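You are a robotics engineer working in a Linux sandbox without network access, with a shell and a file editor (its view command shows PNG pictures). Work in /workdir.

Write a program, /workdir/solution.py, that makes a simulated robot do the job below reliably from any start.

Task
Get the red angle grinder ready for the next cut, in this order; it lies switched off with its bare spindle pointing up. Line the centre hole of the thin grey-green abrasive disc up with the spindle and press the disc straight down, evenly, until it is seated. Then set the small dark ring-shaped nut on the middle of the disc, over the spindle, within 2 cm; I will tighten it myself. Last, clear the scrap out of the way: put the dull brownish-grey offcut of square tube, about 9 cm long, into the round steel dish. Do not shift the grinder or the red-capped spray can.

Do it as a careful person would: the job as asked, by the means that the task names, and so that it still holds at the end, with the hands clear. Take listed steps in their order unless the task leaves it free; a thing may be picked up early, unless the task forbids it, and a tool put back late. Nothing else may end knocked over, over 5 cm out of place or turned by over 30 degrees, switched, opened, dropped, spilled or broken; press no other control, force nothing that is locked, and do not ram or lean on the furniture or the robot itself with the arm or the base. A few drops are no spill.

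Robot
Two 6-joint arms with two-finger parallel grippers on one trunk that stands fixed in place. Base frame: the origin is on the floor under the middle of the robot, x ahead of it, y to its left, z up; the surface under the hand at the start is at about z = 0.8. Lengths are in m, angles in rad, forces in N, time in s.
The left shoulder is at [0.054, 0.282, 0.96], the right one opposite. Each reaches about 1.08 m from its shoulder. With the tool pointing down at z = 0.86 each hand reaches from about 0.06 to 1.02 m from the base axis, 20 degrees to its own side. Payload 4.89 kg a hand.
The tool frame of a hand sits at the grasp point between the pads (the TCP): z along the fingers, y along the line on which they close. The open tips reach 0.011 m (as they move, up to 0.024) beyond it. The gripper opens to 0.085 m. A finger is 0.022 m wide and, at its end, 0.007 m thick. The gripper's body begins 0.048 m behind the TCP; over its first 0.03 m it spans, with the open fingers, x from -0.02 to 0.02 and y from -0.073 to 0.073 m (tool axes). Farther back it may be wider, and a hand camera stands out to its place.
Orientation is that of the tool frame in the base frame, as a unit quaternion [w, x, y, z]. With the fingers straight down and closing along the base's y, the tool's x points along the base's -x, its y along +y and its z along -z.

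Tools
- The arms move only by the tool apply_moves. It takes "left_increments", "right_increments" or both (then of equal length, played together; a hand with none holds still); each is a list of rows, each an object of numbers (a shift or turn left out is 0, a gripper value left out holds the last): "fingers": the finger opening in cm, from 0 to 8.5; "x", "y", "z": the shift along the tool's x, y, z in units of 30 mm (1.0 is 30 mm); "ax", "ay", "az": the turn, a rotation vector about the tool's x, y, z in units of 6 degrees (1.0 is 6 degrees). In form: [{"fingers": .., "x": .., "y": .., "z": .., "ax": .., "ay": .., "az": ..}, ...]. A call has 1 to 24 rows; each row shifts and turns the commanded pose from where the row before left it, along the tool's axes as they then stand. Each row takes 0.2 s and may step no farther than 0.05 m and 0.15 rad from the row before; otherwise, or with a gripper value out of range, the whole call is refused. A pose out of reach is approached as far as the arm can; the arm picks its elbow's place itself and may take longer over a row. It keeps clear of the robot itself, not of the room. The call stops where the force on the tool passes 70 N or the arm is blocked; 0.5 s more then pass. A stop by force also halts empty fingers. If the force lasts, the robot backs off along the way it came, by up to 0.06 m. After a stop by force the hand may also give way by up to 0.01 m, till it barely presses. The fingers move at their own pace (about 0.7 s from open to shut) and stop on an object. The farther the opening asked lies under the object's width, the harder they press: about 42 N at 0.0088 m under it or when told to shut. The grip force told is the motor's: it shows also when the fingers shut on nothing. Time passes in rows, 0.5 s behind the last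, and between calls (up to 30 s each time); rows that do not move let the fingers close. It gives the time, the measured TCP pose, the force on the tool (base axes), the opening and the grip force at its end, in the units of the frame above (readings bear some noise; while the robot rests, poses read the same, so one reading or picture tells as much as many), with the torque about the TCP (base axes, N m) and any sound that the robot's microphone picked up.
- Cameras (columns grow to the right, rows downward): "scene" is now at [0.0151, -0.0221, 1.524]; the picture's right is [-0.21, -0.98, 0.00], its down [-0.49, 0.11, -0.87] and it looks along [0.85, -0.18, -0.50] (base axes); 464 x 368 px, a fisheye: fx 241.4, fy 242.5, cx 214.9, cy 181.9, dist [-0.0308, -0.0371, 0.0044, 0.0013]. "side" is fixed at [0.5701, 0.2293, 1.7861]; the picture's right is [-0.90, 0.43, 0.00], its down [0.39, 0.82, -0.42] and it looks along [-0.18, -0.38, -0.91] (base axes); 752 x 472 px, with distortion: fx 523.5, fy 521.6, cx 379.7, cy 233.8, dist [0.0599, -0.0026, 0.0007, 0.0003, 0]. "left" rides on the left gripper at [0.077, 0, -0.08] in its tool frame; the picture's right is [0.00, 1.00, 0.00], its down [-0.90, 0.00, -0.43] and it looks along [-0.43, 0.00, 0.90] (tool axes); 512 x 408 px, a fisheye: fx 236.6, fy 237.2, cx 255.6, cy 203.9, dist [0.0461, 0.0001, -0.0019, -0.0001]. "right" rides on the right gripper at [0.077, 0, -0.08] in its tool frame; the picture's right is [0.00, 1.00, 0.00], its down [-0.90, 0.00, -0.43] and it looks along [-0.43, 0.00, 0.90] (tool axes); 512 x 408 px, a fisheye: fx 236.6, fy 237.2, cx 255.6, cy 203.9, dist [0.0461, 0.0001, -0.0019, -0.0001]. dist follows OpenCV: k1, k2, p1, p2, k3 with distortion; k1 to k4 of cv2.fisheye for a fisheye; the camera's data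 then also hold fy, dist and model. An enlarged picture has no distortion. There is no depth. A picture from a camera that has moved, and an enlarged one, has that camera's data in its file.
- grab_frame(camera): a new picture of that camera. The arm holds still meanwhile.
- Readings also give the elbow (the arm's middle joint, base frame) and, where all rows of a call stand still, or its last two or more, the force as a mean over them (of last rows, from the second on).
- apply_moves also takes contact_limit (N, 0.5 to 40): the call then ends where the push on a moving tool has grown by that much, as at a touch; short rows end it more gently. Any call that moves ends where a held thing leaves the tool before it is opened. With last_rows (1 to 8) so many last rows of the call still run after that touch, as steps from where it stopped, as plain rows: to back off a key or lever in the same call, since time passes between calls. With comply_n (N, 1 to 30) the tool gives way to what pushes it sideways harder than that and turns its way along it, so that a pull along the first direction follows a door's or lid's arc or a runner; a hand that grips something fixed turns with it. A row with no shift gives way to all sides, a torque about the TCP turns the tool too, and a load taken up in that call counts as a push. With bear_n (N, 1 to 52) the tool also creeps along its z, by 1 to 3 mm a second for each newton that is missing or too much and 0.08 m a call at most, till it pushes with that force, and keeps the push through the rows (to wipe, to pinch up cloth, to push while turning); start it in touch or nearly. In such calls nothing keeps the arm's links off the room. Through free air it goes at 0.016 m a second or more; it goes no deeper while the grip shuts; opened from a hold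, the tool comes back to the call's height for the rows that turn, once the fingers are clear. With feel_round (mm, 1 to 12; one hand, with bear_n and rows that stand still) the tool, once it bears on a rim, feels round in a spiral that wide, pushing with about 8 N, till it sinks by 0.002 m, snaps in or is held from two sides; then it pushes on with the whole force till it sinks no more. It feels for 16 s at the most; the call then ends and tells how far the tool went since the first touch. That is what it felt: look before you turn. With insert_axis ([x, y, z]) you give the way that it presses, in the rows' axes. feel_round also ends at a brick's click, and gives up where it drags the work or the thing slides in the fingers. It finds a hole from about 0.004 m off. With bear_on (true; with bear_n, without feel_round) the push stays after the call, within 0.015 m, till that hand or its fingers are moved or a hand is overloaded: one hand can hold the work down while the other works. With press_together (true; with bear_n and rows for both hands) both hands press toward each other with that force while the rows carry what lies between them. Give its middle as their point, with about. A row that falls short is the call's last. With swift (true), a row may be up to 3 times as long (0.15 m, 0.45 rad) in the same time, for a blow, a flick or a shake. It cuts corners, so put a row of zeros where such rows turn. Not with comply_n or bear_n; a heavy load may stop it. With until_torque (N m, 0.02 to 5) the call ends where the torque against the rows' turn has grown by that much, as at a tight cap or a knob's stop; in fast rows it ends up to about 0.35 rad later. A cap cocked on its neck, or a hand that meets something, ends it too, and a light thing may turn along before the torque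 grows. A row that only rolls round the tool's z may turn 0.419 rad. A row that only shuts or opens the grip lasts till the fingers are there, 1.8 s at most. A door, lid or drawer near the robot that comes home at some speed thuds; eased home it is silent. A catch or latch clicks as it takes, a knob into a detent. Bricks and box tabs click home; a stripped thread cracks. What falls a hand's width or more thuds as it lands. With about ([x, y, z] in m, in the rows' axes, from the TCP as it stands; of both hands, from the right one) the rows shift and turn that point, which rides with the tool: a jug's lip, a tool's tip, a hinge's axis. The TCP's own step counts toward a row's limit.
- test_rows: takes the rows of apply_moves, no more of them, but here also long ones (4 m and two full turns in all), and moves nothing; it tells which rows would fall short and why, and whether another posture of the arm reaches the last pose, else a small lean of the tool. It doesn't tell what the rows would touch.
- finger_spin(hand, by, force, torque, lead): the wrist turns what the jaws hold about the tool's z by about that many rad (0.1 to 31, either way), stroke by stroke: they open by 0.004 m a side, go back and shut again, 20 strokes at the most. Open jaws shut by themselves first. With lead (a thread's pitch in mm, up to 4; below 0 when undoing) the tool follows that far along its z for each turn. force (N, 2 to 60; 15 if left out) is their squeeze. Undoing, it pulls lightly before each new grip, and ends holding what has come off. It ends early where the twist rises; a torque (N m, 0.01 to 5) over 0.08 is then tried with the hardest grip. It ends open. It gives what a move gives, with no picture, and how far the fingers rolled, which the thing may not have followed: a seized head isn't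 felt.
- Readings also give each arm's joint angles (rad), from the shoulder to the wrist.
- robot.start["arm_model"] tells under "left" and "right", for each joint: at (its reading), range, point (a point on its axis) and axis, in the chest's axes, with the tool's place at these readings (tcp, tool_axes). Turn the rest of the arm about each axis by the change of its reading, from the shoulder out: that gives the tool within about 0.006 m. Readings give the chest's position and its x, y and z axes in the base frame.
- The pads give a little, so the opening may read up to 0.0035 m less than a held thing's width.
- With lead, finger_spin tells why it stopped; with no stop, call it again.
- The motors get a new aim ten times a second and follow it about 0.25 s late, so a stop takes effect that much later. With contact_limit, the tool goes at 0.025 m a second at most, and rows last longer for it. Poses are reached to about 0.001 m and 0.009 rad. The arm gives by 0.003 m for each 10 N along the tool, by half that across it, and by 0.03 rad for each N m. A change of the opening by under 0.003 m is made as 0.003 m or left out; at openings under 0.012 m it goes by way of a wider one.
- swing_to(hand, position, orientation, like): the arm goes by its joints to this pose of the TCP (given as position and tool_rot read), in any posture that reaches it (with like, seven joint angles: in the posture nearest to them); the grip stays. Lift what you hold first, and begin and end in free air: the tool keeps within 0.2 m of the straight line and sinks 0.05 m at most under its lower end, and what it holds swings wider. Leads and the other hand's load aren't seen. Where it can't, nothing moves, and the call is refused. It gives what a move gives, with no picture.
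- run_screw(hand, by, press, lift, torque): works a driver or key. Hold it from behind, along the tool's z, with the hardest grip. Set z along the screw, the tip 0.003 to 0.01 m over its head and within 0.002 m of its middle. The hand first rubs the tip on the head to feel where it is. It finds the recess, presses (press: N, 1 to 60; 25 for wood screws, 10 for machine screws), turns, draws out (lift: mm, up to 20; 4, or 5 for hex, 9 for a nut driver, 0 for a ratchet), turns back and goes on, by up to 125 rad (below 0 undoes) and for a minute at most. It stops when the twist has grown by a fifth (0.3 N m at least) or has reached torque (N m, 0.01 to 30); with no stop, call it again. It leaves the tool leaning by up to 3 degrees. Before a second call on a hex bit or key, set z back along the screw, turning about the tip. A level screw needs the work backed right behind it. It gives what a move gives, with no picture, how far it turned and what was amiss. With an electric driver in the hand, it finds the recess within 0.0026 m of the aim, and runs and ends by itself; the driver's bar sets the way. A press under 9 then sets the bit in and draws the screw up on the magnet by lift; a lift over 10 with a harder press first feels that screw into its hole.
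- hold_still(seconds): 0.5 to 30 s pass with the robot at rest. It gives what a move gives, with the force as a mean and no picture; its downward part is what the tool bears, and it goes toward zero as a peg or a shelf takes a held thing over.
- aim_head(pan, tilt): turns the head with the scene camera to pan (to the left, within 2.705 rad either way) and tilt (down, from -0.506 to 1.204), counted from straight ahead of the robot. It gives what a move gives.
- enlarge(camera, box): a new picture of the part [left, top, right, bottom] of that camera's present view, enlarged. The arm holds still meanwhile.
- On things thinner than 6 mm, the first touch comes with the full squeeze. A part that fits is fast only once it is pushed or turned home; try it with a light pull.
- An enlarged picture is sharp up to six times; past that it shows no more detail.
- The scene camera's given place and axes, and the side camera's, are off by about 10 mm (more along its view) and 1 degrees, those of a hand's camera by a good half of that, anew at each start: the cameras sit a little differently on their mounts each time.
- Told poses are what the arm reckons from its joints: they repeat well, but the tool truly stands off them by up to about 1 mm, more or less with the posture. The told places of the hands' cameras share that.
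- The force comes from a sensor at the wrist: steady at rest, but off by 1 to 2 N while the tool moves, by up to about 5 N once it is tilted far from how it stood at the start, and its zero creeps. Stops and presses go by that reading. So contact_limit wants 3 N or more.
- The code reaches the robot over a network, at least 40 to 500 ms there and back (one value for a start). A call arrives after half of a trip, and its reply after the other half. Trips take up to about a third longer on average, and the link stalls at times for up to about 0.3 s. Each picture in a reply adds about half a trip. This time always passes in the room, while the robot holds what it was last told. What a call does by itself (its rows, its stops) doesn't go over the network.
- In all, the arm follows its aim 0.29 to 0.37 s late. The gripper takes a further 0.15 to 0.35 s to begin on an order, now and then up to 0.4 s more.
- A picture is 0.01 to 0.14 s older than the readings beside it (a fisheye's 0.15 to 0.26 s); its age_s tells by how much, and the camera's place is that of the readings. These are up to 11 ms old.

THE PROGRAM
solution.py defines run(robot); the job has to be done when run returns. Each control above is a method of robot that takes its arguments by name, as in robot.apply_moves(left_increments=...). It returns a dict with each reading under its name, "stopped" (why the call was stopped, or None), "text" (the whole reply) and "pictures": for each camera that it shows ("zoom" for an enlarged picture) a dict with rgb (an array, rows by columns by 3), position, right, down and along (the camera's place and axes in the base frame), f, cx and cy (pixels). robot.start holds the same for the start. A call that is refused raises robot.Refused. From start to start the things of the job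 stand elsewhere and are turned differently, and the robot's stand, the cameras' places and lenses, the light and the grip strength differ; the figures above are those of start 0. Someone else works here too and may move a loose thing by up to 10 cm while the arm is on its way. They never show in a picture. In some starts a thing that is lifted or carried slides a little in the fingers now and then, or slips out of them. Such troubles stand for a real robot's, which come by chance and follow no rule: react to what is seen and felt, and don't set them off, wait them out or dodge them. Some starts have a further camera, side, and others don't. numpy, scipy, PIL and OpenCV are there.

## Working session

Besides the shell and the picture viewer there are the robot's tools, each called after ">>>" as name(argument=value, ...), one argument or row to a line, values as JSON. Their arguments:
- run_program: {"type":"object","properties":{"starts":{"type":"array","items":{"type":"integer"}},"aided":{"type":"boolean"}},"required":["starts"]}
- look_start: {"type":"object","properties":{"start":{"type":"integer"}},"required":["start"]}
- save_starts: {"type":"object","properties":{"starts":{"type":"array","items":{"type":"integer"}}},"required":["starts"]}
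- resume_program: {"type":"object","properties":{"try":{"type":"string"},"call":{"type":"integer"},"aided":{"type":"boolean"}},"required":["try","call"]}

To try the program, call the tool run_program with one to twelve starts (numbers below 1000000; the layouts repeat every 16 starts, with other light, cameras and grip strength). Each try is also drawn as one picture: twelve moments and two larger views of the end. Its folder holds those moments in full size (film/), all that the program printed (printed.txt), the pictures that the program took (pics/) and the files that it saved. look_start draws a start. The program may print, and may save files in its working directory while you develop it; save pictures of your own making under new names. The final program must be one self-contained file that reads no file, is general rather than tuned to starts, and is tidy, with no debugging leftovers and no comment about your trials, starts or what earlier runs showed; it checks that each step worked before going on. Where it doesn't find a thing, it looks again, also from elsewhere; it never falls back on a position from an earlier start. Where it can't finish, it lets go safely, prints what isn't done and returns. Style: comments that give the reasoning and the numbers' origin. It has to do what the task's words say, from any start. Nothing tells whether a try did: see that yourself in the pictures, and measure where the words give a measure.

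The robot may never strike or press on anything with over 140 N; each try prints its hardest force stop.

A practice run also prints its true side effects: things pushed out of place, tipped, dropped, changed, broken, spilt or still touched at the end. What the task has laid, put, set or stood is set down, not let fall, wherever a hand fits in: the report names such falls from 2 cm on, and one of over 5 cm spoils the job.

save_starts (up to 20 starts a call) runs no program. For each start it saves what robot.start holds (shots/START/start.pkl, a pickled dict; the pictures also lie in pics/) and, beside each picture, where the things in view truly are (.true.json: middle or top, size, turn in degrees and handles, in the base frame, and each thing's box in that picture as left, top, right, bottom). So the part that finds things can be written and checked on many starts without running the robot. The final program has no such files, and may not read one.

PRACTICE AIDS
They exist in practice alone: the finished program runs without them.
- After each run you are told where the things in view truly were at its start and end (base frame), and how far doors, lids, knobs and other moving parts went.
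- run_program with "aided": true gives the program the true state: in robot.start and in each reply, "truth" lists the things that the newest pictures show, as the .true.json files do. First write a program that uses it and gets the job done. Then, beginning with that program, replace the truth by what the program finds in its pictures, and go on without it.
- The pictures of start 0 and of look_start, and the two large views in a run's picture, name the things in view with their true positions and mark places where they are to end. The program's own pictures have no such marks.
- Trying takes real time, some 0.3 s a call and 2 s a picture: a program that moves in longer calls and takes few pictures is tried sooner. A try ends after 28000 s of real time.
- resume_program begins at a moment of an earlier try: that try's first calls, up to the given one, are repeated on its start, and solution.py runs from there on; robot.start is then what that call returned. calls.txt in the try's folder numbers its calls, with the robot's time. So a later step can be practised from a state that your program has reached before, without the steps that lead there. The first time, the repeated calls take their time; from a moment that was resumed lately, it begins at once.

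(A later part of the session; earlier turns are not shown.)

>>> run_program(
  starts=[0,1,2,3,4,5,6,7],
  aided=true,
)

```text
start 0: the program ran to its end; ended at 22 s after 27 calls; force stops 0; side effects: none; picture: runs/012_start0/film.png
truly, at the start (base frame, m): grinder spindle middle [0.492, 0.175, 0.875], turned to -0.0 degrees (shut 0.0, open 360.0); knurled flange nut middle [0.55, 0.04, 0.804], turned 90.0 degrees; spare abrasive disc middle [0.67, -0.1, 1.0], turned 90.0 degrees; dull tube offcut middle [0.4, -0.014, 0.81], turned 90.0 degrees; steel parts dish middle [0.371, -0.288, 0.821], turned -87.0 degrees; lid middle [0.67, -0.1, 0.973], turned 90.0 degrees; marked wedge middle [0.665, 0.319, 0.838], turned 152.0 degrees; spindle lock button middle [0.524, 0.173, 0.842], slid to -0.0 (shut 0.0, open 0.004); welded chair frame middle [0.726, 0.276, 0.813], turned 138.0 degrees; tape measure middle [0.521, -0.218, 0.818], turned 113.0 degrees; spray can middle [0.67, -0.1, 0.889], turned 90.0 degrees; tape hook middle [0.568, -0.244, 0.818], slid to -0.0 (shut 0.0, open 1.0); grinder switch middle [0.394, 0.213, 0.83], slid to 0.0 (shut 0.0, open 0.013); angle grinder middle [0.371, 0.181, 0.834], turned -3.0 degrees; earth clamp middle [0.727, -0.385, 0.909], turned 96.0 degrees; earth clamp lever middle [0.733, -0.433, 0.926], turned to -0.3 degrees (shut -4.0, open 36.0)
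truly, at the end (base frame, m): grinder spindle middle [0.492, 0.175, 0.875], turned to -0.0 degrees (shut 0.0, open 360.0); knurled flange nut middle [0.55, 0.04, 0.804], turned 90.0 degrees; spare abrasive disc middle [0.67, -0.1, 1.0], turned 90.0 degrees; dull tube offcut middle [0.4, -0.014, 0.81], turned 90.0 degrees; steel parts dish middle [0.371, -0.288, 0.821], turned -87.0 degrees; spindle lock button middle [0.524, 0.173, 0.842], slid to -0.0 (shut 0.0, open 0.004); angle grinder middle [0.371, 0.181, 0.834], turned -3.0 degrees; grinder switch middle [0.394, 0.213, 0.83], slid to 0.0 (shut 0.0, open 0.013); lid middle [0.67, -0.1, 0.973], turned 90.0 degrees; tape measure middle [0.521, -0.218, 0.818], turned 113.0 degrees; tape lock middle [0.529, -0.253, 0.818], slid to 0.0 (shut 0.0, open 0.012); tape hook middle [0.568, -0.244, 0.818], slid to -0.0 (shut 0.0, open 1.0); wrist strap middle [0.494, -0.106, 0.803]; spray can middle [0.67, -0.1, 0.889], turned 90.0 degrees; marked wedge middle [0.665, 0.319, 0.838], turned 152.0 degrees; earth clamp middle [0.727, -0.385, 0.909], turned 96.0 degrees
truly, parts that move: grinder spindle turns from 0 (shut) to 360 (open) degrees: -0 at the start, -0 to -0 on the way, -0 at the end; spindle lock button slides from 0 (shut) to 4 (open) mm: -0 at the start, -0 to -0 on the way, -0 at the end; tape hook slides from 0 (shut) to 1000 (open) mm: -0 at the start, -0 to -0 on the way, -0 at the end; grinder switch slides from 0 (shut) to 13 (open) mm: 0 at the start, 0 to 0 on the way, 0 at the end; earth clamp lever turns from -4 (shut) to 36 (open) degrees: -0.3 at the start, -0.3 to -0.3 on the way, -0.3 at the end; tape lock slides from 0 (shut) to 12 (open) mm: 0 at the start, 0 to 0 on the way, 0 at the end
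 left [0.5195, 0.1899, 1.2195] [0.0, 0.0, 1.0, 0.0] F [-0.3, 0.7, -0.3] T [-0.08, -0.03, -0.01] op 0.0853 0.0 q [0.201, 0.028, 0.0, 1.347, 1.375, 1.571, 0.201] None 1.9 []
 right [0.5198, -0.1901, 1.2204] [-0.001, 0.001, 1.0, 0.001] F [-0.1, -0.1, -0.2] T [0.0, -0.02, 0.0] op 0.0853 0.2 q [0.199, 0.03, 0.0, 1.342, 1.37, 1.569, 0.201] None 1.9 []
 left [0.5206, 0.1898, 1.101] [-0.002, -0.608, 0.794, 0.001] F [0.2, 0.4, 0.5] T [-0.06, 0.02, 0.01] op 0.0853 0.0 q [0.201, 0.019, 0.0, 1.658, 1.674, 1.571, 1.506] None 5.6 []
 right [0.5204, -0.19, 1.1001] [0.0, -0.609, 0.793, 0.0] F [0.2, 0.2, 0.1] T [-0.02, 0.03, 0.01] op 0.0853 0.0 q [0.201, 0.017, 0.0, 1.663, 1.679, 1.571, -1.108] None 5.6 []
 left [0.5204, 0.1898, 1.0989] [0.002, 0.609, 0.793, 0.001] F [-0.3, -0.1, -0.5] T [0.02, -0.04, 0.0] op 0.0853 0.0 q [0.201, 0.016, 0.0, 1.67, 1.689, 1.571, -1.11] None 11.1 []
 right [0.5206, -0.1902, 1.1003] [0.001, 0.607, 0.794, -0.002] F [-0.1, 0.0, 0.2] T [0.0, -0.01, 0.0] op 0.0853 0.1 q [0.201, 0.019, 0.0, 1.66, 1.677, 1.574, 1.508] None 11.1 []
 left [0.5204, 0.1906, 1.1004] [-0.173, 0.0, 0.985, 0.002] F [-1.0, -1.0, -0.4] T [0.14, -0.11, -0.04] op 0.0853 0.1 q [0.173, 0.209, 0.0, 1.398, 1.264, 1.515, 0.162] None 15.0 []
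 right [0.5199, -0.19, 1.1] [-0.172, 0.002, 0.985, 0.001] F [0.0, 0.1, 0.1] T [-0.03, -0.02, 0.02] op 0.0853 0.0 q [0.171, 0.206, 0.0, 1.403, 1.267, 1.51, 0.162] None 15.0 []
 left [0.5195, 0.1897, 1.1] [-0.001, -0.003, 0.985, 0.174] F [-1.7, -0.8, 1.5] T [0.06, -0.23, -0.09] op 0.0853 0.1 q [0.354, 0.12, 0.0, 1.559, 1.55, 1.897, 0.38] None 17.2 []
 right [0.5195, -0.1901, 1.1005] [0.0, 0.0, 0.985, 0.172] F [1.3, 0.8, -0.1] T [-0.09, 0.19, 0.05] op 0.0853 0.0 q [0.03, -0.058, 0.0, 1.773, 1.728, 1.225, 0.031] None 17.2 []
 left [0.5199, 0.19, 1.0996] [-0.002, 0.001, 0.985, -0.175] F [-0.3, 1.6, -0.4] T [-0.26, -0.04, 0.03] op 0.0853 0.1 q [0.026, -0.054, 0.0, 1.773, 1.724, 1.218, 0.024] None 19.7 []
 right [0.5198, -0.1903, 1.0995] [-0.002, 0.001, 0.985, -0.171] F [-0.9, -0.7, 0.5] T [0.09, -0.11, 0.06] op 0.0853 0.1 q [0.351, 0.12, 0.0, 1.559, 1.552, 1.89, 0.372] None 19.7 []
 left [0.4403, 0.1904, 1.0997] [0.003, 0.002, 1.0, 0.0] F [-0.3, 0.4, 0.7] T [-0.06, -0.03, -0.01] op 0.0853 0.1 q [0.237, -0.159, 0.0, 1.829, 1.674, 1.573, 0.234] None 21.7 []
 right [0.4401, -0.1899, 1.0999] [0.001, -0.003, 1.0, 0.001] F [-0.1, 0.1, 0.0] T [-0.01, 0.0, 0.0] op 0.0853 0.0 q [0.237, -0.157, 0.0, 1.826, 1.67, 1.571, 0.232] None 21.7 []

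start 1: the program ran to its end; ended at 23 s after 27 calls; force stops 0; side effects: none; picture: runs/012_start1/film.png
truly, at the start (base frame, m): grinder spindle middle [0.492, 0.125, 0.875], turned to -0.0 degrees (shut 0.0, open 360.0); knurled flange nut middle [0.55, -0.01, 0.804], turned 90.0 degrees; spare abrasive disc middle [0.67, -0.15, 1.0], turned 90.0 degrees; dull tube offcut middle [0.4, -0.064, 0.81], turned 90.0 degrees; steel parts dish middle [0.38, -0.25, 0.821], turned 90.0 degrees; lid middle [0.67, -0.15, 0.973], turned 90.0 degrees; spindle lock button middle [0.524, 0.123, 0.842], slid to -0.0 (shut 0.0, open 0.004); angle grinder middle [0.371, 0.131, 0.834], turned -3.0 degrees; grinder switch middle [0.394, 0.163, 0.83], slid to 0.0 (shut 0.0, open 0.013); spray can middle [0.67, -0.15, 0.889], turned 90.0 degrees; tape measure middle [0.521, -0.268, 0.818], turned 113.0 degrees; earth clamp middle [0.727, -0.435, 0.909], turned 96.0 degrees
truly, at the end (base frame, m): grinder spindle middle [0.492, 0.125, 0.875], turned to -0.0 degrees (shut 0.0, open 360.0); knurled flange nut middle [0.55, -0.01, 0.804], turned 90.0 degrees; spare abrasive disc middle [0.67, -0.15, 1.0], turned 90.0 degrees; dull tube offcut middle [0.4, -0.064, 0.81], turned 90.0 degrees; steel parts dish middle [0.38, -0.25, 0.821], turned 90.0 degrees; lid middle [0.67, -0.15, 0.973], turned 90.0 degrees; grinder switch middle [0.394, 0.163, 0.83], slid to 0.0 (shut 0.0, open 0.013); angle grinder middle [0.371, 0.131, 0.834], turned -3.0 degrees; spindle lock button middle [0.524, 0.123, 0.842], slid to -0.0 (shut 0.0, open 0.004); tape measure middle [0.521, -0.268, 0.818], turned 113.0 degrees; wrist strap middle [0.494, -0.156, 0.803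]; tape lock middle [0.529, -0.303, 0.818], slid to 0.0 (shut 0.0, open 0.012); spray can middle [0.67, -0.15, 0.889], turned 90.0 degrees; tape hook middle [0.568, -0.294, 0.818], slid to -0.0 (shut 0.0, open 1.0); marked wedge middle [0.665, 0.269, 0.838], turned 152.0 degrees; long tube tail middle [0.288, 0.468, 0.837], turned to -0.0 degrees (shut -30.0, open 90.0)
truly, parts that move: grinder spindle turns from 0 (shut) to 360 (open) degrees: -0 at the start, -0 to -0 on the way, -0 at the end; spindle lock button slides from 0 (shut) to 4 (open) mm: -0 at the start, -0 to -0 on the way, -0 at the end; grinder switch slides from 0 (shut) to 13 (open) mm: 0 at the start, 0 to 0 on the way, 0 at the end; tape lock slides from 0 (shut) to 12 (open) mm: 0 at the start, 0 to 0 on the way, 0 at the end; tape hook slides from 0 (shut) to 1000 (open) mm: -0 at the start, -0 to -0 on the way, -0 at the end; earth clamp lever turns from -4 (shut) to 36 (open) degrees: -0.3 at the start, -0.3 to -0.3 on the way, -0.3 at the end; long tube tail turns from -30 (shut) to 90 (open) degrees: -0 at the start, -0 to -0 on the way, -0 at the end
 left [0.52, 0.1899, 1.2198] [-0.001, 0.0, 1.0, 0.0] F [-0.1, 0.5, -1.0] T [-0.07, -0.03, 0.01] op 0.0853 0.1 q [0.201, 0.03, 0.0, 1.342, 1.37, 1.571, 0.201] None 1.8 []
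 right [0.5201, -0.1897, 1.2197] [0.0, 0.0, 1.0, 0.0] F [0.0, 0.2, -0.4] T [-0.03, -0.01, 0.01] op 0.0853 0.0 q [0.201, 0.028, 0.0, 1.344, 1.372, 1.571, 0.201] None 1.8 []
 left [0.5207, 0.1896, 1.0998] [-0.001, -0.609, 0.793, -0.002] F [-0.2, 0.2, 0.0] T [-0.05, -0.04, 0.01] op 0.0853 0.1 q [0.199, 0.017, 0.0, 1.665, 1.682, 1.567, 1.508] None 5.8 []
 right [0.5197, -0.1894, 1.1002] [0.0, -0.61, 0.792, -0.002] F [0.3, -0.2, 0.1] T [0.02, 0.05, 0.01] op 0.0853 0.0 q [0.204, 0.016, 0.0, 1.663, 1.681, 1.576, -1.108] None 5.8 []
 left [0.5205, 0.1898, 1.1] [0.001, 0.609, 0.793, 0.001] F [-0.5, 0.2, -0.5] T [-0.03, -0.08, 0.0] op 0.0853 0.1 q [0.201, 0.016, 0.0, 1.665, 1.684, 1.573, -1.108] None 11.5 []
 right [0.5195, -0.1896, 1.1004] [-0.002, 0.609, 0.793, 0.0] F [0.1, 0.9, 0.0] T [-0.12, 0.02, 0.0] op 0.0853 0.0 q [0.199, 0.017, 0.0, 1.662, 1.676, 1.567, 1.51] None 11.5 []
 left [0.52, 0.1899, 1.1002] [-0.175, 0.001, 0.985, 0.003] F [-1.2, 1.3, -0.2] T [-0.17, -0.15, 0.08] op 0.0853 0.1 q [0.175, 0.211, 0.0, 1.395, 1.258, 1.517, 0.164] None 15.5 []
 right [0.5204, -0.1911, 1.1] [-0.175, 0.003, 0.984, -0.001] F [-0.1, 1.3, -0.1] T [-0.18, -0.01, 0.05] op 0.0853 0.1 q [0.169, 0.211, 0.0, 1.396, 1.26, 1.513, 0.166] None 15.5 []
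 left [0.5199, 0.1896, 1.1002] [0.002, -0.001, 0.985, 0.172] F [0.2, 0.8, -0.8] T [-0.05, 0.06, 0.02] op 0.0853 0.1 q [0.354, 0.119, 0.0, 1.56, 1.557, 1.895, 0.375] None 17.8 []
 right [0.5198, -0.1895, 1.1006] [0.0, -0.003, 0.984, 0.176] F [0.2, -0.2, -0.3] T [0.06, 0.03, 0.02] op 0.0853 0.1 q [0.028, -0.056, 0.0, 1.773, 1.726, 1.218, 0.024] None 17.8 []
 left [0.5197, 0.1909, 1.0995] [-0.002, -0.001, 0.985, -0.173] F [-0.3, -1.0, -0.4] T [0.06, -0.09, 0.03] op 0.0853 0.1 q [0.028, -0.054, 0.0, 1.773, 1.726, 1.223, 0.031] None 20.6 []
 right [0.5202, -0.1897, 1.0998] [0.001, 0.002, 0.985, -0.174] F [-0.3, 0.7, -0.5] T [-0.14, -0.04, 0.02] op 0.0853 0.1 q [0.354, 0.12, 0.0, 1.559, 1.553, 1.897, 0.379] None 20.6 []
 left [0.4399, 0.1903, 1.1003] [0.001, -0.001, 1.0, 0.0] F [-0.3, -0.1, -0.2] T [0.01, -0.04, 0.01] op 0.0853 0.1 q [0.237, -0.159, 0.0, 1.826, 1.669, 1.571, 0.239] None 22.7 []
 right [0.4402, -0.1894, 1.0998] [-0.001, 0.002, 1.0, 0.002] F [0.7, 0.4, 0.2] T [-0.06, 0.11, 0.01] op 0.0853 0.2 q [0.237, -0.155, 0.0, 1.824, 1.665, 1.567, 0.241] None 22.7 []

start 2: the program ran to its end; ended at 21 s after 27 calls; force stops 0; side effects: none; picture: runs/012_start2/film.png
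truly, at the start (base frame, m): grinder spindle middle [0.542, 0.175, 0.875], turned to -0.0 degrees (shut 0.0, open 360.0); knurled flange nut middle [0.6, 0.04, 0.804], turned 90.0 degrees; spare abrasive disc middle [0.72, -0.1, 1.0], turned 90.0 degrees; dull tube offcut middle [0.45, -0.014, 0.81], turned 90.0 degrees; steel parts dish middle [0.43, -0.2, 0.821], turned 90.0 degrees; lid middle [0.72, -0.1, 0.973], turned 90.0 degrees; tape measure middle [0.571, -0.218, 0.818], turned 113.0 degrees; tape lock middle [0.579, -0.253, 0.818], slid to 0.0 (shut 0.0, open 0.012); spray can middle [0.72, -0.1, 0.889], turned 90.0 degrees; earth clamp middle [0.777, -0.385, 0.909], turned 96.0 degrees; earth clamp lever middle [0.783, -0.433, 0.926], turned to -0.3 degrees (shut -4.0, open 36.0); wrist strap middle [0.544, -0.106, 0.803]; angle grinder middle [0.421, 0.181, 0.834], turned -3.0 degrees; grinder switch middle [0.444, 0.213, 0.83], slid to 0.0 (shut 0.0, open 0.013)
truly, at the end (base frame, m): grinder spindle middle [0.542, 0.175, 0.875], turned to -0.0 degrees (shut 0.0, open 360.0); knurled flange nut middle [0.6, 0.04, 0.804], turned 90.0 degrees; spare abrasive disc middle [0.72, -0.1, 1.0], turned 90.0 degrees; dull tube offcut middle [0.45, -0.014, 0.81], turned 90.0 degrees; steel parts dish middle [0.43, -0.2, 0.821], turned 90.0 degrees; angle grinder middle [0.421, 0.181, 0.834], turned -3.0 degrees; grinder switch middle [0.444, 0.213, 0.83], slid to 0.0 (shut 0.0, open 0.013); tape measure middle [0.571, -0.218, 0.818], turned 113.0 degrees; lid middle [0.72, -0.1, 0.973], turned 90.0 degrees; tape lock middle [0.579, -0.253, 0.818], slid to 0.0 (shut 0.0, open 0.012); wrist strap middle [0.544, -0.106, 0.803]; tape hook middle [0.618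, -0.244, 0.818], slid to -0.0 (shut 0.0, open 1.0); spray can middle [0.72, -0.1, 0.889], turned 90.0 degrees; marked wedge middle [0.715, 0.319, 0.838], turned 152.0 degrees; combination square middle [0.466, -0.46, 0.809], turned 164.0 degrees; rule lock nut middle [0.474, -0.487, 0.812], turned to 0.0 degrees (shut 0.0, open 120.0)
truly, parts that move: grinder spindle turns from 0 (shut) to 360 (open) degrees: -0 at the start, -0 to -0 on the way, -0 at the end; tape lock slides from 0 (shut) to 12 (open) mm: 0 at the start, 0 to 0 on the way, 0 at the end; earth clamp lever turns from -4 (shut) to 36 (open) degrees: -0.3 at the start, -0.3 to -0.3 on the way, -0.3 at the end; grinder switch slides from 0 (shut) to 13 (open) mm: 0 at the start, 0 to 0 on the way, 0 at the end; spindle lock button slides from 0 (shut) to 4 (open) mm: -0 at the start, -0 to -0 on the way, -0 at the end; tape hook slides from 0 (shut) to 1000 (open) mm: -0 at the start, -0 to -0 on the way, -0 at the end; rule lock nut turns from 0 (shut) to 120 (open) degrees: 0 at the start, 0 to 0 on the way, 0 at the end
 left [0.5198, 0.1902, 1.22] [0.0, 0.0, 1.0, 0.0] F [-0.7, 0.4, -0.5] T [-0.04, -0.09, -0.01] op 0.0853 0.1 q [0.199, 0.028, 0.0, 1.346, 1.374, 1.571, 0.201] None 1.7 []
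 right [0.5197, -0.1899, 1.2199] [0.0, 0.0, 1.0, 0.0] F [0.2, -0.2, 0.2] T [0.01, 0.02, 0.01] op 0.0853 0.0 q [0.201, 0.028, 0.0, 1.346, 1.374, 1.571, 0.201] None 1.7 []
 left [0.5196, 0.1903, 1.1005] [-0.002, -0.609, 0.793, 0.0] F [0.1, -0.6, -0.2] T [0.09, 0.01, 0.01] op 0.0853 0.1 q [0.197, 0.017, 0.0, 1.662, 1.674, 1.567, 1.506] None 5.3 []
 right [0.5198, -0.1895, 1.0997] [0.0, -0.609, 0.793, -0.001] F [0.4, -0.1, 0.2] T [0.01, 0.05, 0.0] op 0.0853 0.1 q [0.201, 0.016, 0.0, 1.665, 1.682, 1.571, -1.108] None 5.3 []
 left [0.5197, 0.1901, 1.1004] [0.002, 0.609, 0.793, 0.002] F [-0.5, 1.0, 0.2] T [-0.15, -0.07, 0.02] op 0.0853 0.1 q [0.201, 0.014, 0.0, 1.667, 1.684, 1.573, -1.108] None 10.7 []
 right [0.52, -0.1895, 1.1] [0.001, 0.607, 0.794, 0.0] F [-0.1, 0.4, 0.4] T [-0.07, -0.02, -0.01] op 0.0853 0.1 q [0.202, 0.016, 0.0, 1.665, 1.682, 1.573, 1.508] None 10.7 []
 left [0.52, 0.1903, 1.1001] [-0.175, -0.002, 0.984, 0.0] F [-0.6, -0.3, -0.3] T [0.05, -0.07, -0.01] op 0.0853 0.1 q [0.171, 0.211, 0.0, 1.396, 1.26, 1.513, 0.164] None 14.2 []
 right [0.5201, -0.1896, 1.0997] [-0.175, 0.001, 0.984, 0.004] F [0.6, -0.7, 0.9] T [0.07, 0.06, -0.03] op 0.0853 0.0 q [0.169, 0.209, 0.0, 1.398, 1.26, 1.506, 0.161] None 14.2 []
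 left [0.5199, 0.189, 1.1005] [0.002, 0.001, 0.985, 0.174] F [0.1, 0.4, -0.6] T [-0.04, 0.03, 0.0] op 0.0853 0.0 q [0.356, 0.119, 0.0, 1.559, 1.555, 1.897, 0.374] None 16.3 []
 right [0.5202, -0.1904, 1.1003] [0.002, 0.0, 0.985, 0.174] F [0.3, -0.7, 1.6] T [0.01, 0.06, 0.02] op 0.0853 0.1 q [0.028, -0.058, 0.0, 1.777, 1.733, 1.223, 0.03] None 16.3 []
 left [0.52, 0.1906, 1.0992] [-0.003, 0.002, 0.985, -0.173] F [-0.7, -0.6, -0.1] T [0.1, -0.13, 0.04] op 0.0853 0.0 q [0.028, -0.052, 0.0, 1.772, 1.723, 1.223, 0.024] None 18.6 []
 right [0.5201, -0.19, 1.0998] [0.0, 0.002, 0.985, -0.174] F [0.0, 0.2, -0.6] T [-0.06, 0.0, -0.01] op 0.0853 0.1 q [0.354, 0.122, 0.0, 1.557, 1.552, 1.899, 0.379] None 18.6 []
 left [0.4399, 0.1899, 1.0999] [0.001, -0.002, 1.0, 0.001] F [-0.3, 0.5, -0.1] T [-0.06, -0.05, 0.02] op 0.0853 0.1 q [0.239, -0.157, 0.0, 1.826, 1.669, 1.573, 0.243] None 20.5 []
 right [0.44, -0.19, 1.1006] [-0.003, -0.001, 1.0, -0.003] F [0.6, -0.2, 0.7] T [0.04, 0.09, 0.0] op 0.0853 0.0 q [0.241, -0.152, 0.0, 1.817, 1.658, 1.576, 0.239] None 20.5 []

start 3: the program ran to its end; ended at 25 s after 27 calls; force stops 0; side effects: none; picture: runs/012_start3/film.png
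truly, at the start (base frame, m): grinder spindle middle [0.492, 0.175, 0.875], turned to -0.0 degrees (shut 0.0, open 360.0); knurled flange nut middle [0.55, 0.04, 0.804], turned 90.0 degrees; spare abrasive disc middle [0.67, -0.1, 1.0], turned 90.0 degrees; dull tube offcut middle [0.4, -0.014, 0.81], turned 90.0 degrees; steel parts dish middle [0.38, -0.2, 0.821], turned 90.0 degrees; lid middle [0.67, -0.1, 0.973], turned 90.0 degrees; spray can middle [0.67, -0.1, 0.889], turned 90.0 degrees; spindle lock button middle [0.524, 0.173, 0.842], slid to -0.0 (shut 0.0, open 0.004); tape measure middle [0.521, -0.218, 0.818], turned 113.0 degrees; angle grinder middle [0.371, 0.181, 0.834], turned -3.0 degrees; grinder switch middle [0.394, 0.213, 0.83], slid to 0.0 (shut 0.0, open 0.013); wrist strap middle [0.494, -0.106, 0.803]; marked wedge middle [0.665, 0.319, 0.838], turned 152.0 degrees; earth clamp middle [0.727, -0.385, 0.909], turned 96.0 degrees; earth clamp lever middle [0.733, -0.433, 0.926], turned to -0.3 degrees (shut -4.0, open 36.0); welded chair frame middle [0.726, 0.276, 0.813], turned 138.0 degrees
truly, at the end (base frame, m): grinder spindle middle [0.492, 0.175, 0.875], turned to -0.0 degrees (shut 0.0, open 360.0); knurled flange nut middle [0.55, 0.04, 0.804], turned 90.0 degrees; spare abrasive disc middle [0.67, -0.1, 1.0], turned 90.0 degrees; dull tube offcut middle [0.4, -0.014, 0.81], turned 90.0 degrees; steel parts dish middle [0.38, -0.2, 0.821], turned 90.0 degrees; spindle lock button middle [0.524, 0.173, 0.842], slid to -0.0 (shut 0.0, open 0.004); angle grinder middle [0.371, 0.181, 0.834], turned -3.0 degrees; grinder switch middle [0.394, 0.213, 0.83], slid to 0.0 (shut 0.0, open 0.013); lid middle [0.67, -0.1, 0.973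], turned 90.0 degrees; tape measure middle [0.521, -0.218, 0.818], turned 113.0 degrees; tape lock middle [0.529, -0.253, 0.818], slid to 0.0 (shut 0.0, open 0.012); tape hook middle [0.568, -0.244, 0.818], slid to -0.0 (shut 0.0, open 1.0); wrist strap middle [0.494, -0.106, 0.803]; spray can middle [0.67, -0.1, 0.889], turned 90.0 degrees; marked wedge middle [0.665, 0.319, 0.838], turned 152.0 degrees; earth clamp middle [0.727, -0.385, 0.909], turned 96.0 degrees
truly, parts that move: grinder spindle turns from 0 (shut) to 360 (open) degrees: -0 at the start, -0 to -0 on the way, -0 at the end; spindle lock button slides from 0 (shut) to 4 (open) mm: -0 at the start, -0 to -0 on the way, -0 at the end; grinder switch slides from 0 (shut) to 13 (open) mm: 0 at the start, 0 to 0 on the way, 0 at the end; earth clamp lever turns from -4 (shut) to 36 (open) degrees: -0.3 at the start, -0.3 to -0.3 on the way, -0.3 at the end; tape hook slides from 0 (shut) to 1000 (open) mm: -0 at the start, -0 to -0 on the way, -0 at the end; tape lock slides from 0 (shut) to 12 (open) mm: 0 at the start, 0 to 0 on the way, 0 at the end
 left [0.5201, 0.1902, 1.2199] [0.0, 0.0, 1.0, 0.0] F [-0.4, -0.8, -1.1] T [0.11, -0.04, -0.01] op 0.0853 0.1 q [0.199, 0.028, 0.0, 1.344, 1.372, 1.571, 0.199] None 1.8 []
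 right [0.5202, -0.1896, 1.2192] [0.0, -0.002, 1.0, 0.0] F [0.0, 0.2, -0.5] T [-0.01, -0.01, -0.01] op 0.0853 0.1 q [0.201, 0.03, 0.0, 1.344, 1.374, 1.571, 0.199] None 1.8 []
 left [0.52, 0.1902, 1.1002] [-0.001, -0.608, 0.794, 0.0] F [0.4, -0.3, 0.7] T [0.02, 0.07, 0.01] op 0.0853 0.0 q [0.199, 0.017, 0.0, 1.663, 1.677, 1.569, 1.506] None 6.1 []
 right [0.5203, -0.1901, 1.1005] [-0.002, -0.606, 0.795, 0.0] F [0.2, 0.8, 0.7] T [-0.08, 0.03, -0.01] op 0.0853 0.0 q [0.201, 0.019, 0.0, 1.66, 1.676, 1.573, -1.1] None 6.1 []
 left [0.5199, 0.19, 1.1004] [-0.001, 0.607, 0.794, -0.001] F [-0.4, 0.0, 0.1] T [-0.02, -0.02, 0.01] op 0.0853 0.2 q [0.201, 0.017, 0.0, 1.662, 1.677, 1.571, -1.105] None 12.3 []
 right [0.5202, -0.19, 1.1006] [-0.001, 0.609, 0.793, 0.0] F [-0.1, 0.5, 0.3] T [-0.05, -0.03, -0.01] op 0.0853 0.0 q [0.199, 0.017, 0.0, 1.66, 1.676, 1.569, 1.508] None 12.3 []
 left [0.5202, 0.1902, 1.1001] [-0.173, 0.001, 0.985, 0.0] F [-0.1, -0.1, 0.7] T [0.02, -0.04, -0.01] op 0.0853 0.1 q [0.173, 0.209, 0.0, 1.4, 1.265, 1.515, 0.159] None 16.6 []
 right [0.5201, -0.1901, 1.0997] [-0.173, 0.001, 0.985, 0.001] F [-1.2, 0.0, 0.4] T [0.02, -0.21, -0.04] op 0.0853 0.0 q [0.171, 0.208, 0.0, 1.4, 1.265, 1.51, 0.162] None 16.6 []
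 left [0.5194, 0.1897, 1.1009] [0.003, 0.0, 0.985, 0.175] F [0.1, 0.6, 0.3] T [-0.08, 0.03, 0.02] op 0.0853 0.0 q [0.356, 0.119, 0.0, 1.559, 1.555, 1.901, 0.377] None 19.2 []
 right [0.5197, -0.1902, 1.0998] [0.001, -0.002, 0.985, 0.173] F [0.3, 0.4, 0.1] T [-0.09, 0.06, -0.01] op 0.0853 0.0 q [0.03, -0.056, 0.0, 1.775, 1.73, 1.223, 0.028] None 19.2 []
 left [0.5206, 0.1902, 1.0994] [-0.002, 0.0, 0.985, -0.175] F [0.5, -1.2, -0.3] T [0.09, 0.07, -0.04] op 0.0853 0.1 q [0.028, -0.052, 0.0, 1.773, 1.726, 1.22, 0.03] None 22.2 []
 right [0.5209, -0.1901, 1.1004] [0.0, -0.001, 0.985, -0.174] F [-0.1, -0.3, 0.2] T [0.12, -0.04, 0.02] op 0.0853 0.1 q [0.354, 0.122, 0.0, 1.555, 1.552, 1.899, 0.374] None 22.2 []
 left [0.4399, 0.1902, 1.0997] [0.0, -0.001, 1.0, 0.0] F [0.0, -0.1, -0.4] T [0.01, 0.01, -0.01] op 0.0853 0.0 q [0.237, -0.157, 0.0, 1.826, 1.669, 1.571, 0.239] None 24.6 []
 right [0.4396, -0.1892, 1.0999] [0.0, 0.0, 1.0, 0.002] F [0.3, 0.7, -0.2] T [-0.09, 0.03, 0.0] op 0.0853 0.1 q [0.237, -0.157, 0.0, 1.826, 1.669, 1.569, 0.237] None 24.6 []

start 4: the program ran to its end; ended at 23 s after 27 calls; force stops 0; side effects: none; picture: runs/012_start4/film.png
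truly, at the start (base frame, m): grinder spindle middle [0.443, 0.176, 0.874], turned to -0.0 degrees (shut 0.0, open 360.0); knurled flange nut middle [0.5, 0.04, 0.804], turned 90.0 degrees; spare abrasive disc middle [0.62, -0.1, 1.0], turned 90.0 degrees; dull tube offcut middle [0.35, -0.014, 0.81], turned 90.0 degrees; steel parts dish middle [0.33, -0.2, 0.821], turned 90.0 degrees; earth clamp middle [0.677, -0.385, 0.909], turned 96.0 degrees; earth clamp lever middle [0.683, -0.432, 0.926], turned to -0.3 degrees (shut -4.0, open 36.0); lid middle [0.62, -0.1, 0.973], turned 90.0 degrees; spindle lock button middle [0.474, 0.173, 0.842], slid to -0.0 (shut 0.0, open 0.004); spray can middle [0.62, -0.1, 0.889], turned 90.0 degrees; marked wedge middle [0.615, 0.32, 0.838], turned 152.0 degrees; tape hook middle [0.518, -0.244, 0.818], slid to -0.0 (shut 0.0, open 1.0); tape lock middle [0.479, -0.252, 0.818], slid to 0.0 (shut 0.0, open 0.012); rusty angle iron middle [0.702, -0.475, 0.825], turned -174.0 degrees; tape measure middle [0.471, -0.218, 0.818], turned 113.0 degrees; welded chair frame middle [0.676, 0.276, 0.813], turned 138.0 degrees
truly, at the end (base frame, m): grinder spindle middle [0.443, 0.176, 0.874], turned to -0.0 degrees (shut 0.0, open 360.0); knurled flange nut middle [0.5, 0.04, 0.804], turned 90.0 degrees; spare abrasive disc middle [0.62, -0.1, 1.0], turned 90.0 degrees; dull tube offcut middle [0.35, -0.014, 0.81], turned 90.0 degrees; steel parts dish middle [0.33, -0.2, 0.821], turned 90.0 degrees; lid middle [0.62, -0.1, 0.973], turned 90.0 degrees; spindle lock button middle [0.475, 0.173, 0.842], slid to -0.0 (shut 0.0, open 0.004); angle grinder middle [0.322, 0.181, 0.835], turned -3.0 degrees; tape measure middle [0.471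, -0.218, 0.818], turned 113.0 degrees; grinder switch middle [0.345, 0.214, 0.831], slid to 0.0 (shut 0.0, open 0.013); tape lock middle [0.479, -0.252, 0.818], slid to 0.0 (shut 0.0, open 0.012); tape hook middle [0.518, -0.244, 0.818], slid to -0.0 (shut 0.0, open 1.0); spray can middle [0.62, -0.1, 0.889], turned 90.0 degrees; wrist strap middle [0.444, -0.105, 0.803]; marked wedge middle [0.615, 0.32, 0.838], turned 152.0 degrees; earth clamp middle [0.676, -0.385, 0.909], turned 96.0 degrees
truly, parts that move: grinder spindle turns from 0 (shut) to 360 (open) degrees: -0 at the start, -0 to -0 on the way, -0 at the end; earth clamp lever turns from -4 (shut) to 36 (open) degrees: -0.3 at the start, -0.3 to -0.3 on the way, -0.3 at the end; spindle lock button slides from 0 (shut) to 4 (open) mm: -0 at the start, -0 to -0 on the way, -0 at the end; tape hook slides from 0 (shut) to 1000 (open) mm: -0 at the start, -0 to -0 on the way, -0 at the end; tape lock slides from 0 (shut) to 12 (open) mm: 0 at the start, 0 to 0 on the way, 0 at the end; grinder switch slides from 0 (shut) to 13 (open) mm: 0 at the start, 0 to 0 on the way, 0 at the end
 left [0.52, 0.1896, 1.2198] [0.0, 0.0, 1.0, 0.0] F [1.1, -0.1, -0.3] T [0.02, 0.16, -0.01] op 0.0851 0.0 q [0.201, 0.028, 0.0, 1.344, 1.374, 1.571, 0.201] None 2.1 []
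 right [0.5197, -0.1902, 1.2207] [0.0, 0.0, 1.0, 0.0] F [0.5, 0.3, 0.0] T [-0.04, 0.07, 0.0] op 0.0851 0.0 q [0.199, 0.028, 0.0, 1.342, 1.37, 1.571, 0.199] None 2.1 []
 left [0.5199, 0.1897, 1.0999] [-0.002, -0.61, 0.793, 0.001] F [0.7, -0.1, -0.3] T [0.02, 0.12, 0.01] op 0.0851 0.0 q [0.201, 0.017, 0.0, 1.662, 1.677, 1.569, 1.51] None 6.0 []
 right [0.5201, -0.19, 1.0996] [-0.002, -0.608, 0.794, 0.0] F [1.1, 0.5, 0.2] T [-0.08, 0.15, 0.0] op 0.0851 0.1 q [0.201, 0.019, 0.0, 1.663, 1.679, 1.573, -1.107] None 6.0 []
 left [0.5198, 0.1897, 1.1] [0.003, 0.609, 0.793, 0.0] F [0.9, 1.2, -0.9] T [-0.15, 0.11, 0.0] op 0.0851 0.0 q [0.199, 0.012, 0.0, 1.67, 1.688, 1.567, -1.11] None 11.7 []
 right [0.5197, -0.1896, 1.0996] [0.0, 0.607, 0.794, 0.001] F [0.4, 0.1, 0.3] T [-0.01, 0.06, -0.01] op 0.0851 0.0 q [0.201, 0.016, 0.0, 1.667, 1.684, 1.569, 1.504] None 11.7 []
 left [0.5201, 0.1901, 1.0999] [-0.173, 0.001, 0.985, 0.003] F [0.7, -0.9, -0.3] T [0.09, 0.09, -0.03] op 0.0851 0.1 q [0.175, 0.209, 0.0, 1.4, 1.265, 1.517, 0.164] None 15.5 []
 right [0.5201, -0.1901, 1.0995] [-0.172, 0.001, 0.985, 0.003] F [0.3, -0.3, -0.3] T [0.02, 0.02, -0.03] op 0.0851 0.0 q [0.169, 0.206, 0.0, 1.405, 1.269, 1.508, 0.161] None 15.5 []
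 left [0.5201, 0.1892, 1.1002] [-0.001, -0.002, 0.985, 0.171] F [0.8, -0.7, -0.8] T [0.11, 0.08, 0.06] op 0.0851 0.0 q [0.353, 0.122, 0.0, 1.555, 1.55, 1.892, 0.375] None 17.8 []
 right [0.5197, -0.1898, 1.1] [-0.001, -0.001, 0.985, 0.17] F [-0.8, 0.3, 0.6] T [-0.1, -0.11, -0.06] op 0.0851 0.0 q [0.033, -0.054, 0.0, 1.772, 1.728, 1.229, 0.033] None 17.8 []
 left [0.5204, 0.1908, 1.1001] [0.001, -0.001, 0.985, -0.171] F [0.8, 0.1, -0.3] T [-0.03, 0.14, -0.04] op 0.0851 0.0 q [0.03, -0.056, 0.0, 1.775, 1.731, 1.227, 0.033] None 20.3 []
 right [0.5203, -0.1894, 1.0998] [-0.001, 0.001, 0.985, -0.173] F [0.7, 0.1, -0.4] T [-0.03, 0.11, -0.05] op 0.0851 0.0 q [0.354, 0.122, 0.0, 1.557, 1.552, 1.895, 0.375] None 20.3 []
 left [0.4399, 0.1902, 1.0998] [-0.002, 0.003, 1.0, -0.001] F [0.3, 0.3, -0.2] T [-0.04, 0.06, 0.01] op 0.0851 0.1 q [0.236, -0.157, 0.0, 1.824, 1.665, 1.569, 0.23] None 22.5 []
 right [0.4401, -0.1903, 1.1001] [0.0, 0.001, 1.0, 0.0] F [0.5, -0.2, 0.2] T [0.03, 0.07, -0.02] op 0.0851 0.1 q [0.237, -0.157, 0.0, 1.824, 1.667, 1.571, 0.239] None 22.5 []

start 5: the program ran to its end; ended at 27 s after 27 calls; force stops 0; side effects: none; picture: runs/012_start5/film.png
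truly, at the start (base frame, m): grinder spindle middle [0.542, 0.176, 0.875], turned to -0.0 degrees (shut 0.0, open 360.0); knurled flange nut middle [0.6, 0.04, 0.804], turned 90.0 degrees; spare abrasive disc middle [0.72, -0.1, 1.0], turned 90.0 degrees; dull tube offcut middle [0.45, -0.014, 0.81], turned 90.0 degrees; steel parts dish middle [0.43, -0.2, 0.821], turned 90.0 degrees; spindle lock button middle [0.574, 0.173, 0.842], slid to -0.0 (shut 0.0, open 0.004); grinder switch middle [0.444, 0.214, 0.83], slid to 0.0 (shut 0.0, open 0.013); angle grinder middle [0.421, 0.181, 0.834], turned -3.0 degrees; lid middle [0.72, -0.1, 0.973], turned 90.0 degrees; marked wedge middle [0.715, 0.32, 0.838], turned 152.0 degrees; tape measure middle [0.571, -0.218, 0.818], turned 113.0 degrees
truly, at the end (base frame, m): grinder spindle middle [0.542, 0.176, 0.875], turned to -0.0 degrees (shut 0.0, open 360.0); knurled flange nut middle [0.6, 0.04, 0.804], turned 90.0 degrees; spare abrasive disc middle [0.72, -0.1, 1.0], turned 90.0 degrees; dull tube offcut middle [0.45, -0.014, 0.81], turned 90.0 degrees; steel parts dish middle [0.43, -0.2, 0.821], turned 90.0 degrees; angle grinder middle [0.421, 0.181, 0.834], turned -3.0 degrees; grinder switch middle [0.444, 0.214, 0.83], slid to 0.0 (shut 0.0, open 0.013); spindle lock button middle [0.574, 0.173, 0.842], slid to -0.0 (shut 0.0, open 0.004); tape measure middle [0.571, -0.218, 0.818], turned 113.0 degrees; lid middle [0.72, -0.1, 0.973], turned 90.0 degrees; tape lock middle [0.579, -0.252, 0.818], slid to 0.0 (shut 0.0, open 0.012); wrist strap middle [0.544, -0.105, 0.803]; tape hook middle [0.618, -0.244, 0.818], slid to -0.0 (shut 0.0, open 1.0); spray can middle [0.72, -0.1, 0.889], turned 90.0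 degrees; marked wedge middle [0.715, 0.32, 0.838], turned 152.0 degrees; combination square middle [0.466, -0.46, 0.809], turned 164.0 degrees
truly, parts that move: grinder spindle turns from 0 (shut) to 360 (open) degrees: -0 at the start, -0 to -0 on the way, -0 at the end; spindle lock button slides from 0 (shut) to 4 (open) mm: -0 at the start, -0 to -0 on the way, -0 at the end; grinder switch slides from 0 (shut) to 13 (open) mm: 0 at the start, 0 to 0 on the way, 0 at the end; tape hook slides from 0 (shut) to 1000 (open) mm: -0 at the start, -0 to -0 on the way, -0 at the end; tape lock slides from 0 (shut) to 12 (open) mm: 0 at the start, 0 to 0 on the way, 0 at the end; earth clamp lever turns from -4 (shut) to 36 (open) degrees: -0.3 at the start, -0.3 to -0.3 on the way, -0.3 at the end
 left [0.5194, 0.1897, 1.2199] [0.0, -0.001, 1.0, 0.0] F [0.0, 0.0, -0.1] T [0.01, 0.0, -0.01] op 0.0853 0.1 q [0.201, 0.028, 0.0, 1.346, 1.374, 1.571, 0.202] None 1.9 []
 right [0.5201, -0.1904, 1.2195] [0.0, 0.0, 1.0, 0.0] F [-1.2, -0.5, 0.7] T [0.09, -0.19, 0.02] op 0.0853 0.1 q [0.199, 0.028, 0.0, 1.344, 1.374, 1.571, 0.199] None 1.9 []
 left [0.5206, 0.1899, 1.1003] [-0.002, -0.608, 0.794, 0.0] F [-0.3, -0.3, 0.3] T [0.05, -0.07, -0.01] op 0.0853 0.0 q [0.197, 0.019, 0.0, 1.66, 1.676, 1.567, 1.504] None 6.6 []
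 right [0.5201, -0.1902, 1.101] [-0.001, -0.609, 0.793, 0.001] F [0.1, 0.3, 1.1] T [-0.01, -0.02, 0.02] op 0.0853 0.1 q [0.199, 0.016, 0.0, 1.662, 1.676, 1.571, -1.108] None 6.6 []
 left [0.5204, 0.1898, 1.1004] [-0.001, 0.609, 0.793, 0.001] F [-0.3, -0.2, 0.5] T [0.03, -0.05, -0.02] op 0.0853 0.0 q [0.202, 0.019, 0.0, 1.66, 1.677, 1.574, -1.107] None 13.1 []
 right [0.5204, -0.1904, 1.099] [0.0, 0.609, 0.793, -0.001] F [0.5, -0.2, 1.1] T [0.04, 0.06, 0.02] op 0.0853 0.1 q [0.199, 0.017, 0.0, 1.665, 1.682, 1.573, 1.511] None 13.1 []
 left [0.5204, 0.1898, 1.0999] [-0.174, 0.001, 0.985, 0.0] F [0.7, -0.8, 0.5] T [0.14, 0.05, -0.04] op 0.0853 0.0 q [0.171, 0.209, 0.0, 1.398, 1.264, 1.513, 0.161] None 18.0 []
 right [0.5195, -0.1896, 1.1002] [-0.172, -0.001, 0.985, 0.001] F [1.5, -1.1, 1.3] T [0.19, 0.14, -0.06] op 0.0853 0.1 q [0.171, 0.206, 0.0, 1.401, 1.267, 1.511, 0.161] None 18.0 []
 left [0.52, 0.1902, 1.1009] [0.003, -0.001, 0.985, 0.173] F [0.1, 0.3, 0.8] T [-0.06, 0.04, -0.03] op 0.0853 0.1 q [0.354, 0.115, 0.0, 1.562, 1.56, 1.899, 0.374] None 20.8 []
 right [0.5194, -0.19, 1.1001] [0.002, 0.0, 0.985, 0.172] F [0.1, -0.8, 0.8] T [0.04, -0.01, 0.03] op 0.0853 0.0 q [0.03, -0.058, 0.0, 1.777, 1.735, 1.225, 0.035] None 20.8 []
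 left [0.5201, 0.1905, 1.0988] [-0.002, -0.001, 0.985, -0.174] F [-0.7, 0.0, -1.5] T [-0.07, -0.13, 0.0] op 0.0853 0.1 q [0.028, -0.052, 0.0, 1.773, 1.728, 1.222, 0.031] None 23.9 []
 right [0.5204, -0.1897, 1.0996] [-0.004, 0.001, 0.985, -0.175] F [0.4, -1.0, 0.8] T [0.22, 0.04, 0.01] op 0.0853 0.1 q [0.353, 0.126, 0.0, 1.55, 1.543, 1.895, 0.377] None 23.9 []
 left [0.4405, 0.1904, 1.1003] [0.001, -0.001, 1.0, 0.001] F [-0.1, 0.0, -0.3] T [0.03, -0.03, -0.02] op 0.0853 0.0 q [0.237, -0.157, 0.0, 1.824, 1.669, 1.574, 0.239] None 26.5 []
 right [0.44, -0.1899, 1.1] [0.002, -0.001, 1.0, 0.002] F [0.9, -0.1, 0.5] T [0.03, 0.11, 0.02] op 0.0853 0.0 q [0.237, -0.161, 0.0, 1.829, 1.674, 1.569, 0.234] None 26.5 []

start 6: the program ran to its end; ended at 32 s after 27 calls; force stops 0; side effects: none; picture: runs/012_start6/film.png
truly, at the start (base frame, m): grinder spindle middle [0.492, 0.175, 0.875], turned to -0.0 degrees (shut 0.0, open 360.0); knurled flange nut middle [0.55, 0.04, 0.804], turned 90.0 degrees; spare abrasive disc middle [0.67, -0.1, 1.0], turned 90.0 degrees; dull tube offcut middle [0.4, -0.014, 0.81], turned 90.0 degrees; steel parts dish middle [0.38, -0.2, 0.821], turned 90.0 degrees; lid middle [0.67, -0.1, 0.973], turned 90.0 degrees; tape measure middle [0.521, -0.218, 0.818], turned 113.0 degrees; angle grinder middle [0.371, 0.181, 0.834], turned -3.0 degrees; grinder switch middle [0.394, 0.213, 0.83], slid to 0.0 (shut 0.0, open 0.013); earth clamp middle [0.727, -0.385, 0.909], turned 96.0 degrees; earth clamp lever middle [0.733, -0.433, 0.926], turned to -0.3 degrees (shut -4.0, open 36.0); marked wedge middle [0.665, 0.319, 0.838], turned 152.0 degrees; spray can middle [0.67, -0.1, 0.889], turned 90.0 degrees; wrist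 strap middle [0.494, -0.106, 0.803]; combination square middle [0.416, -0.46, 0.809], turned 164.0 degrees; rule lock nut middle [0.424, -0.487, 0.812], turned to 0.0 degrees (shut 0.0, open 120.0)
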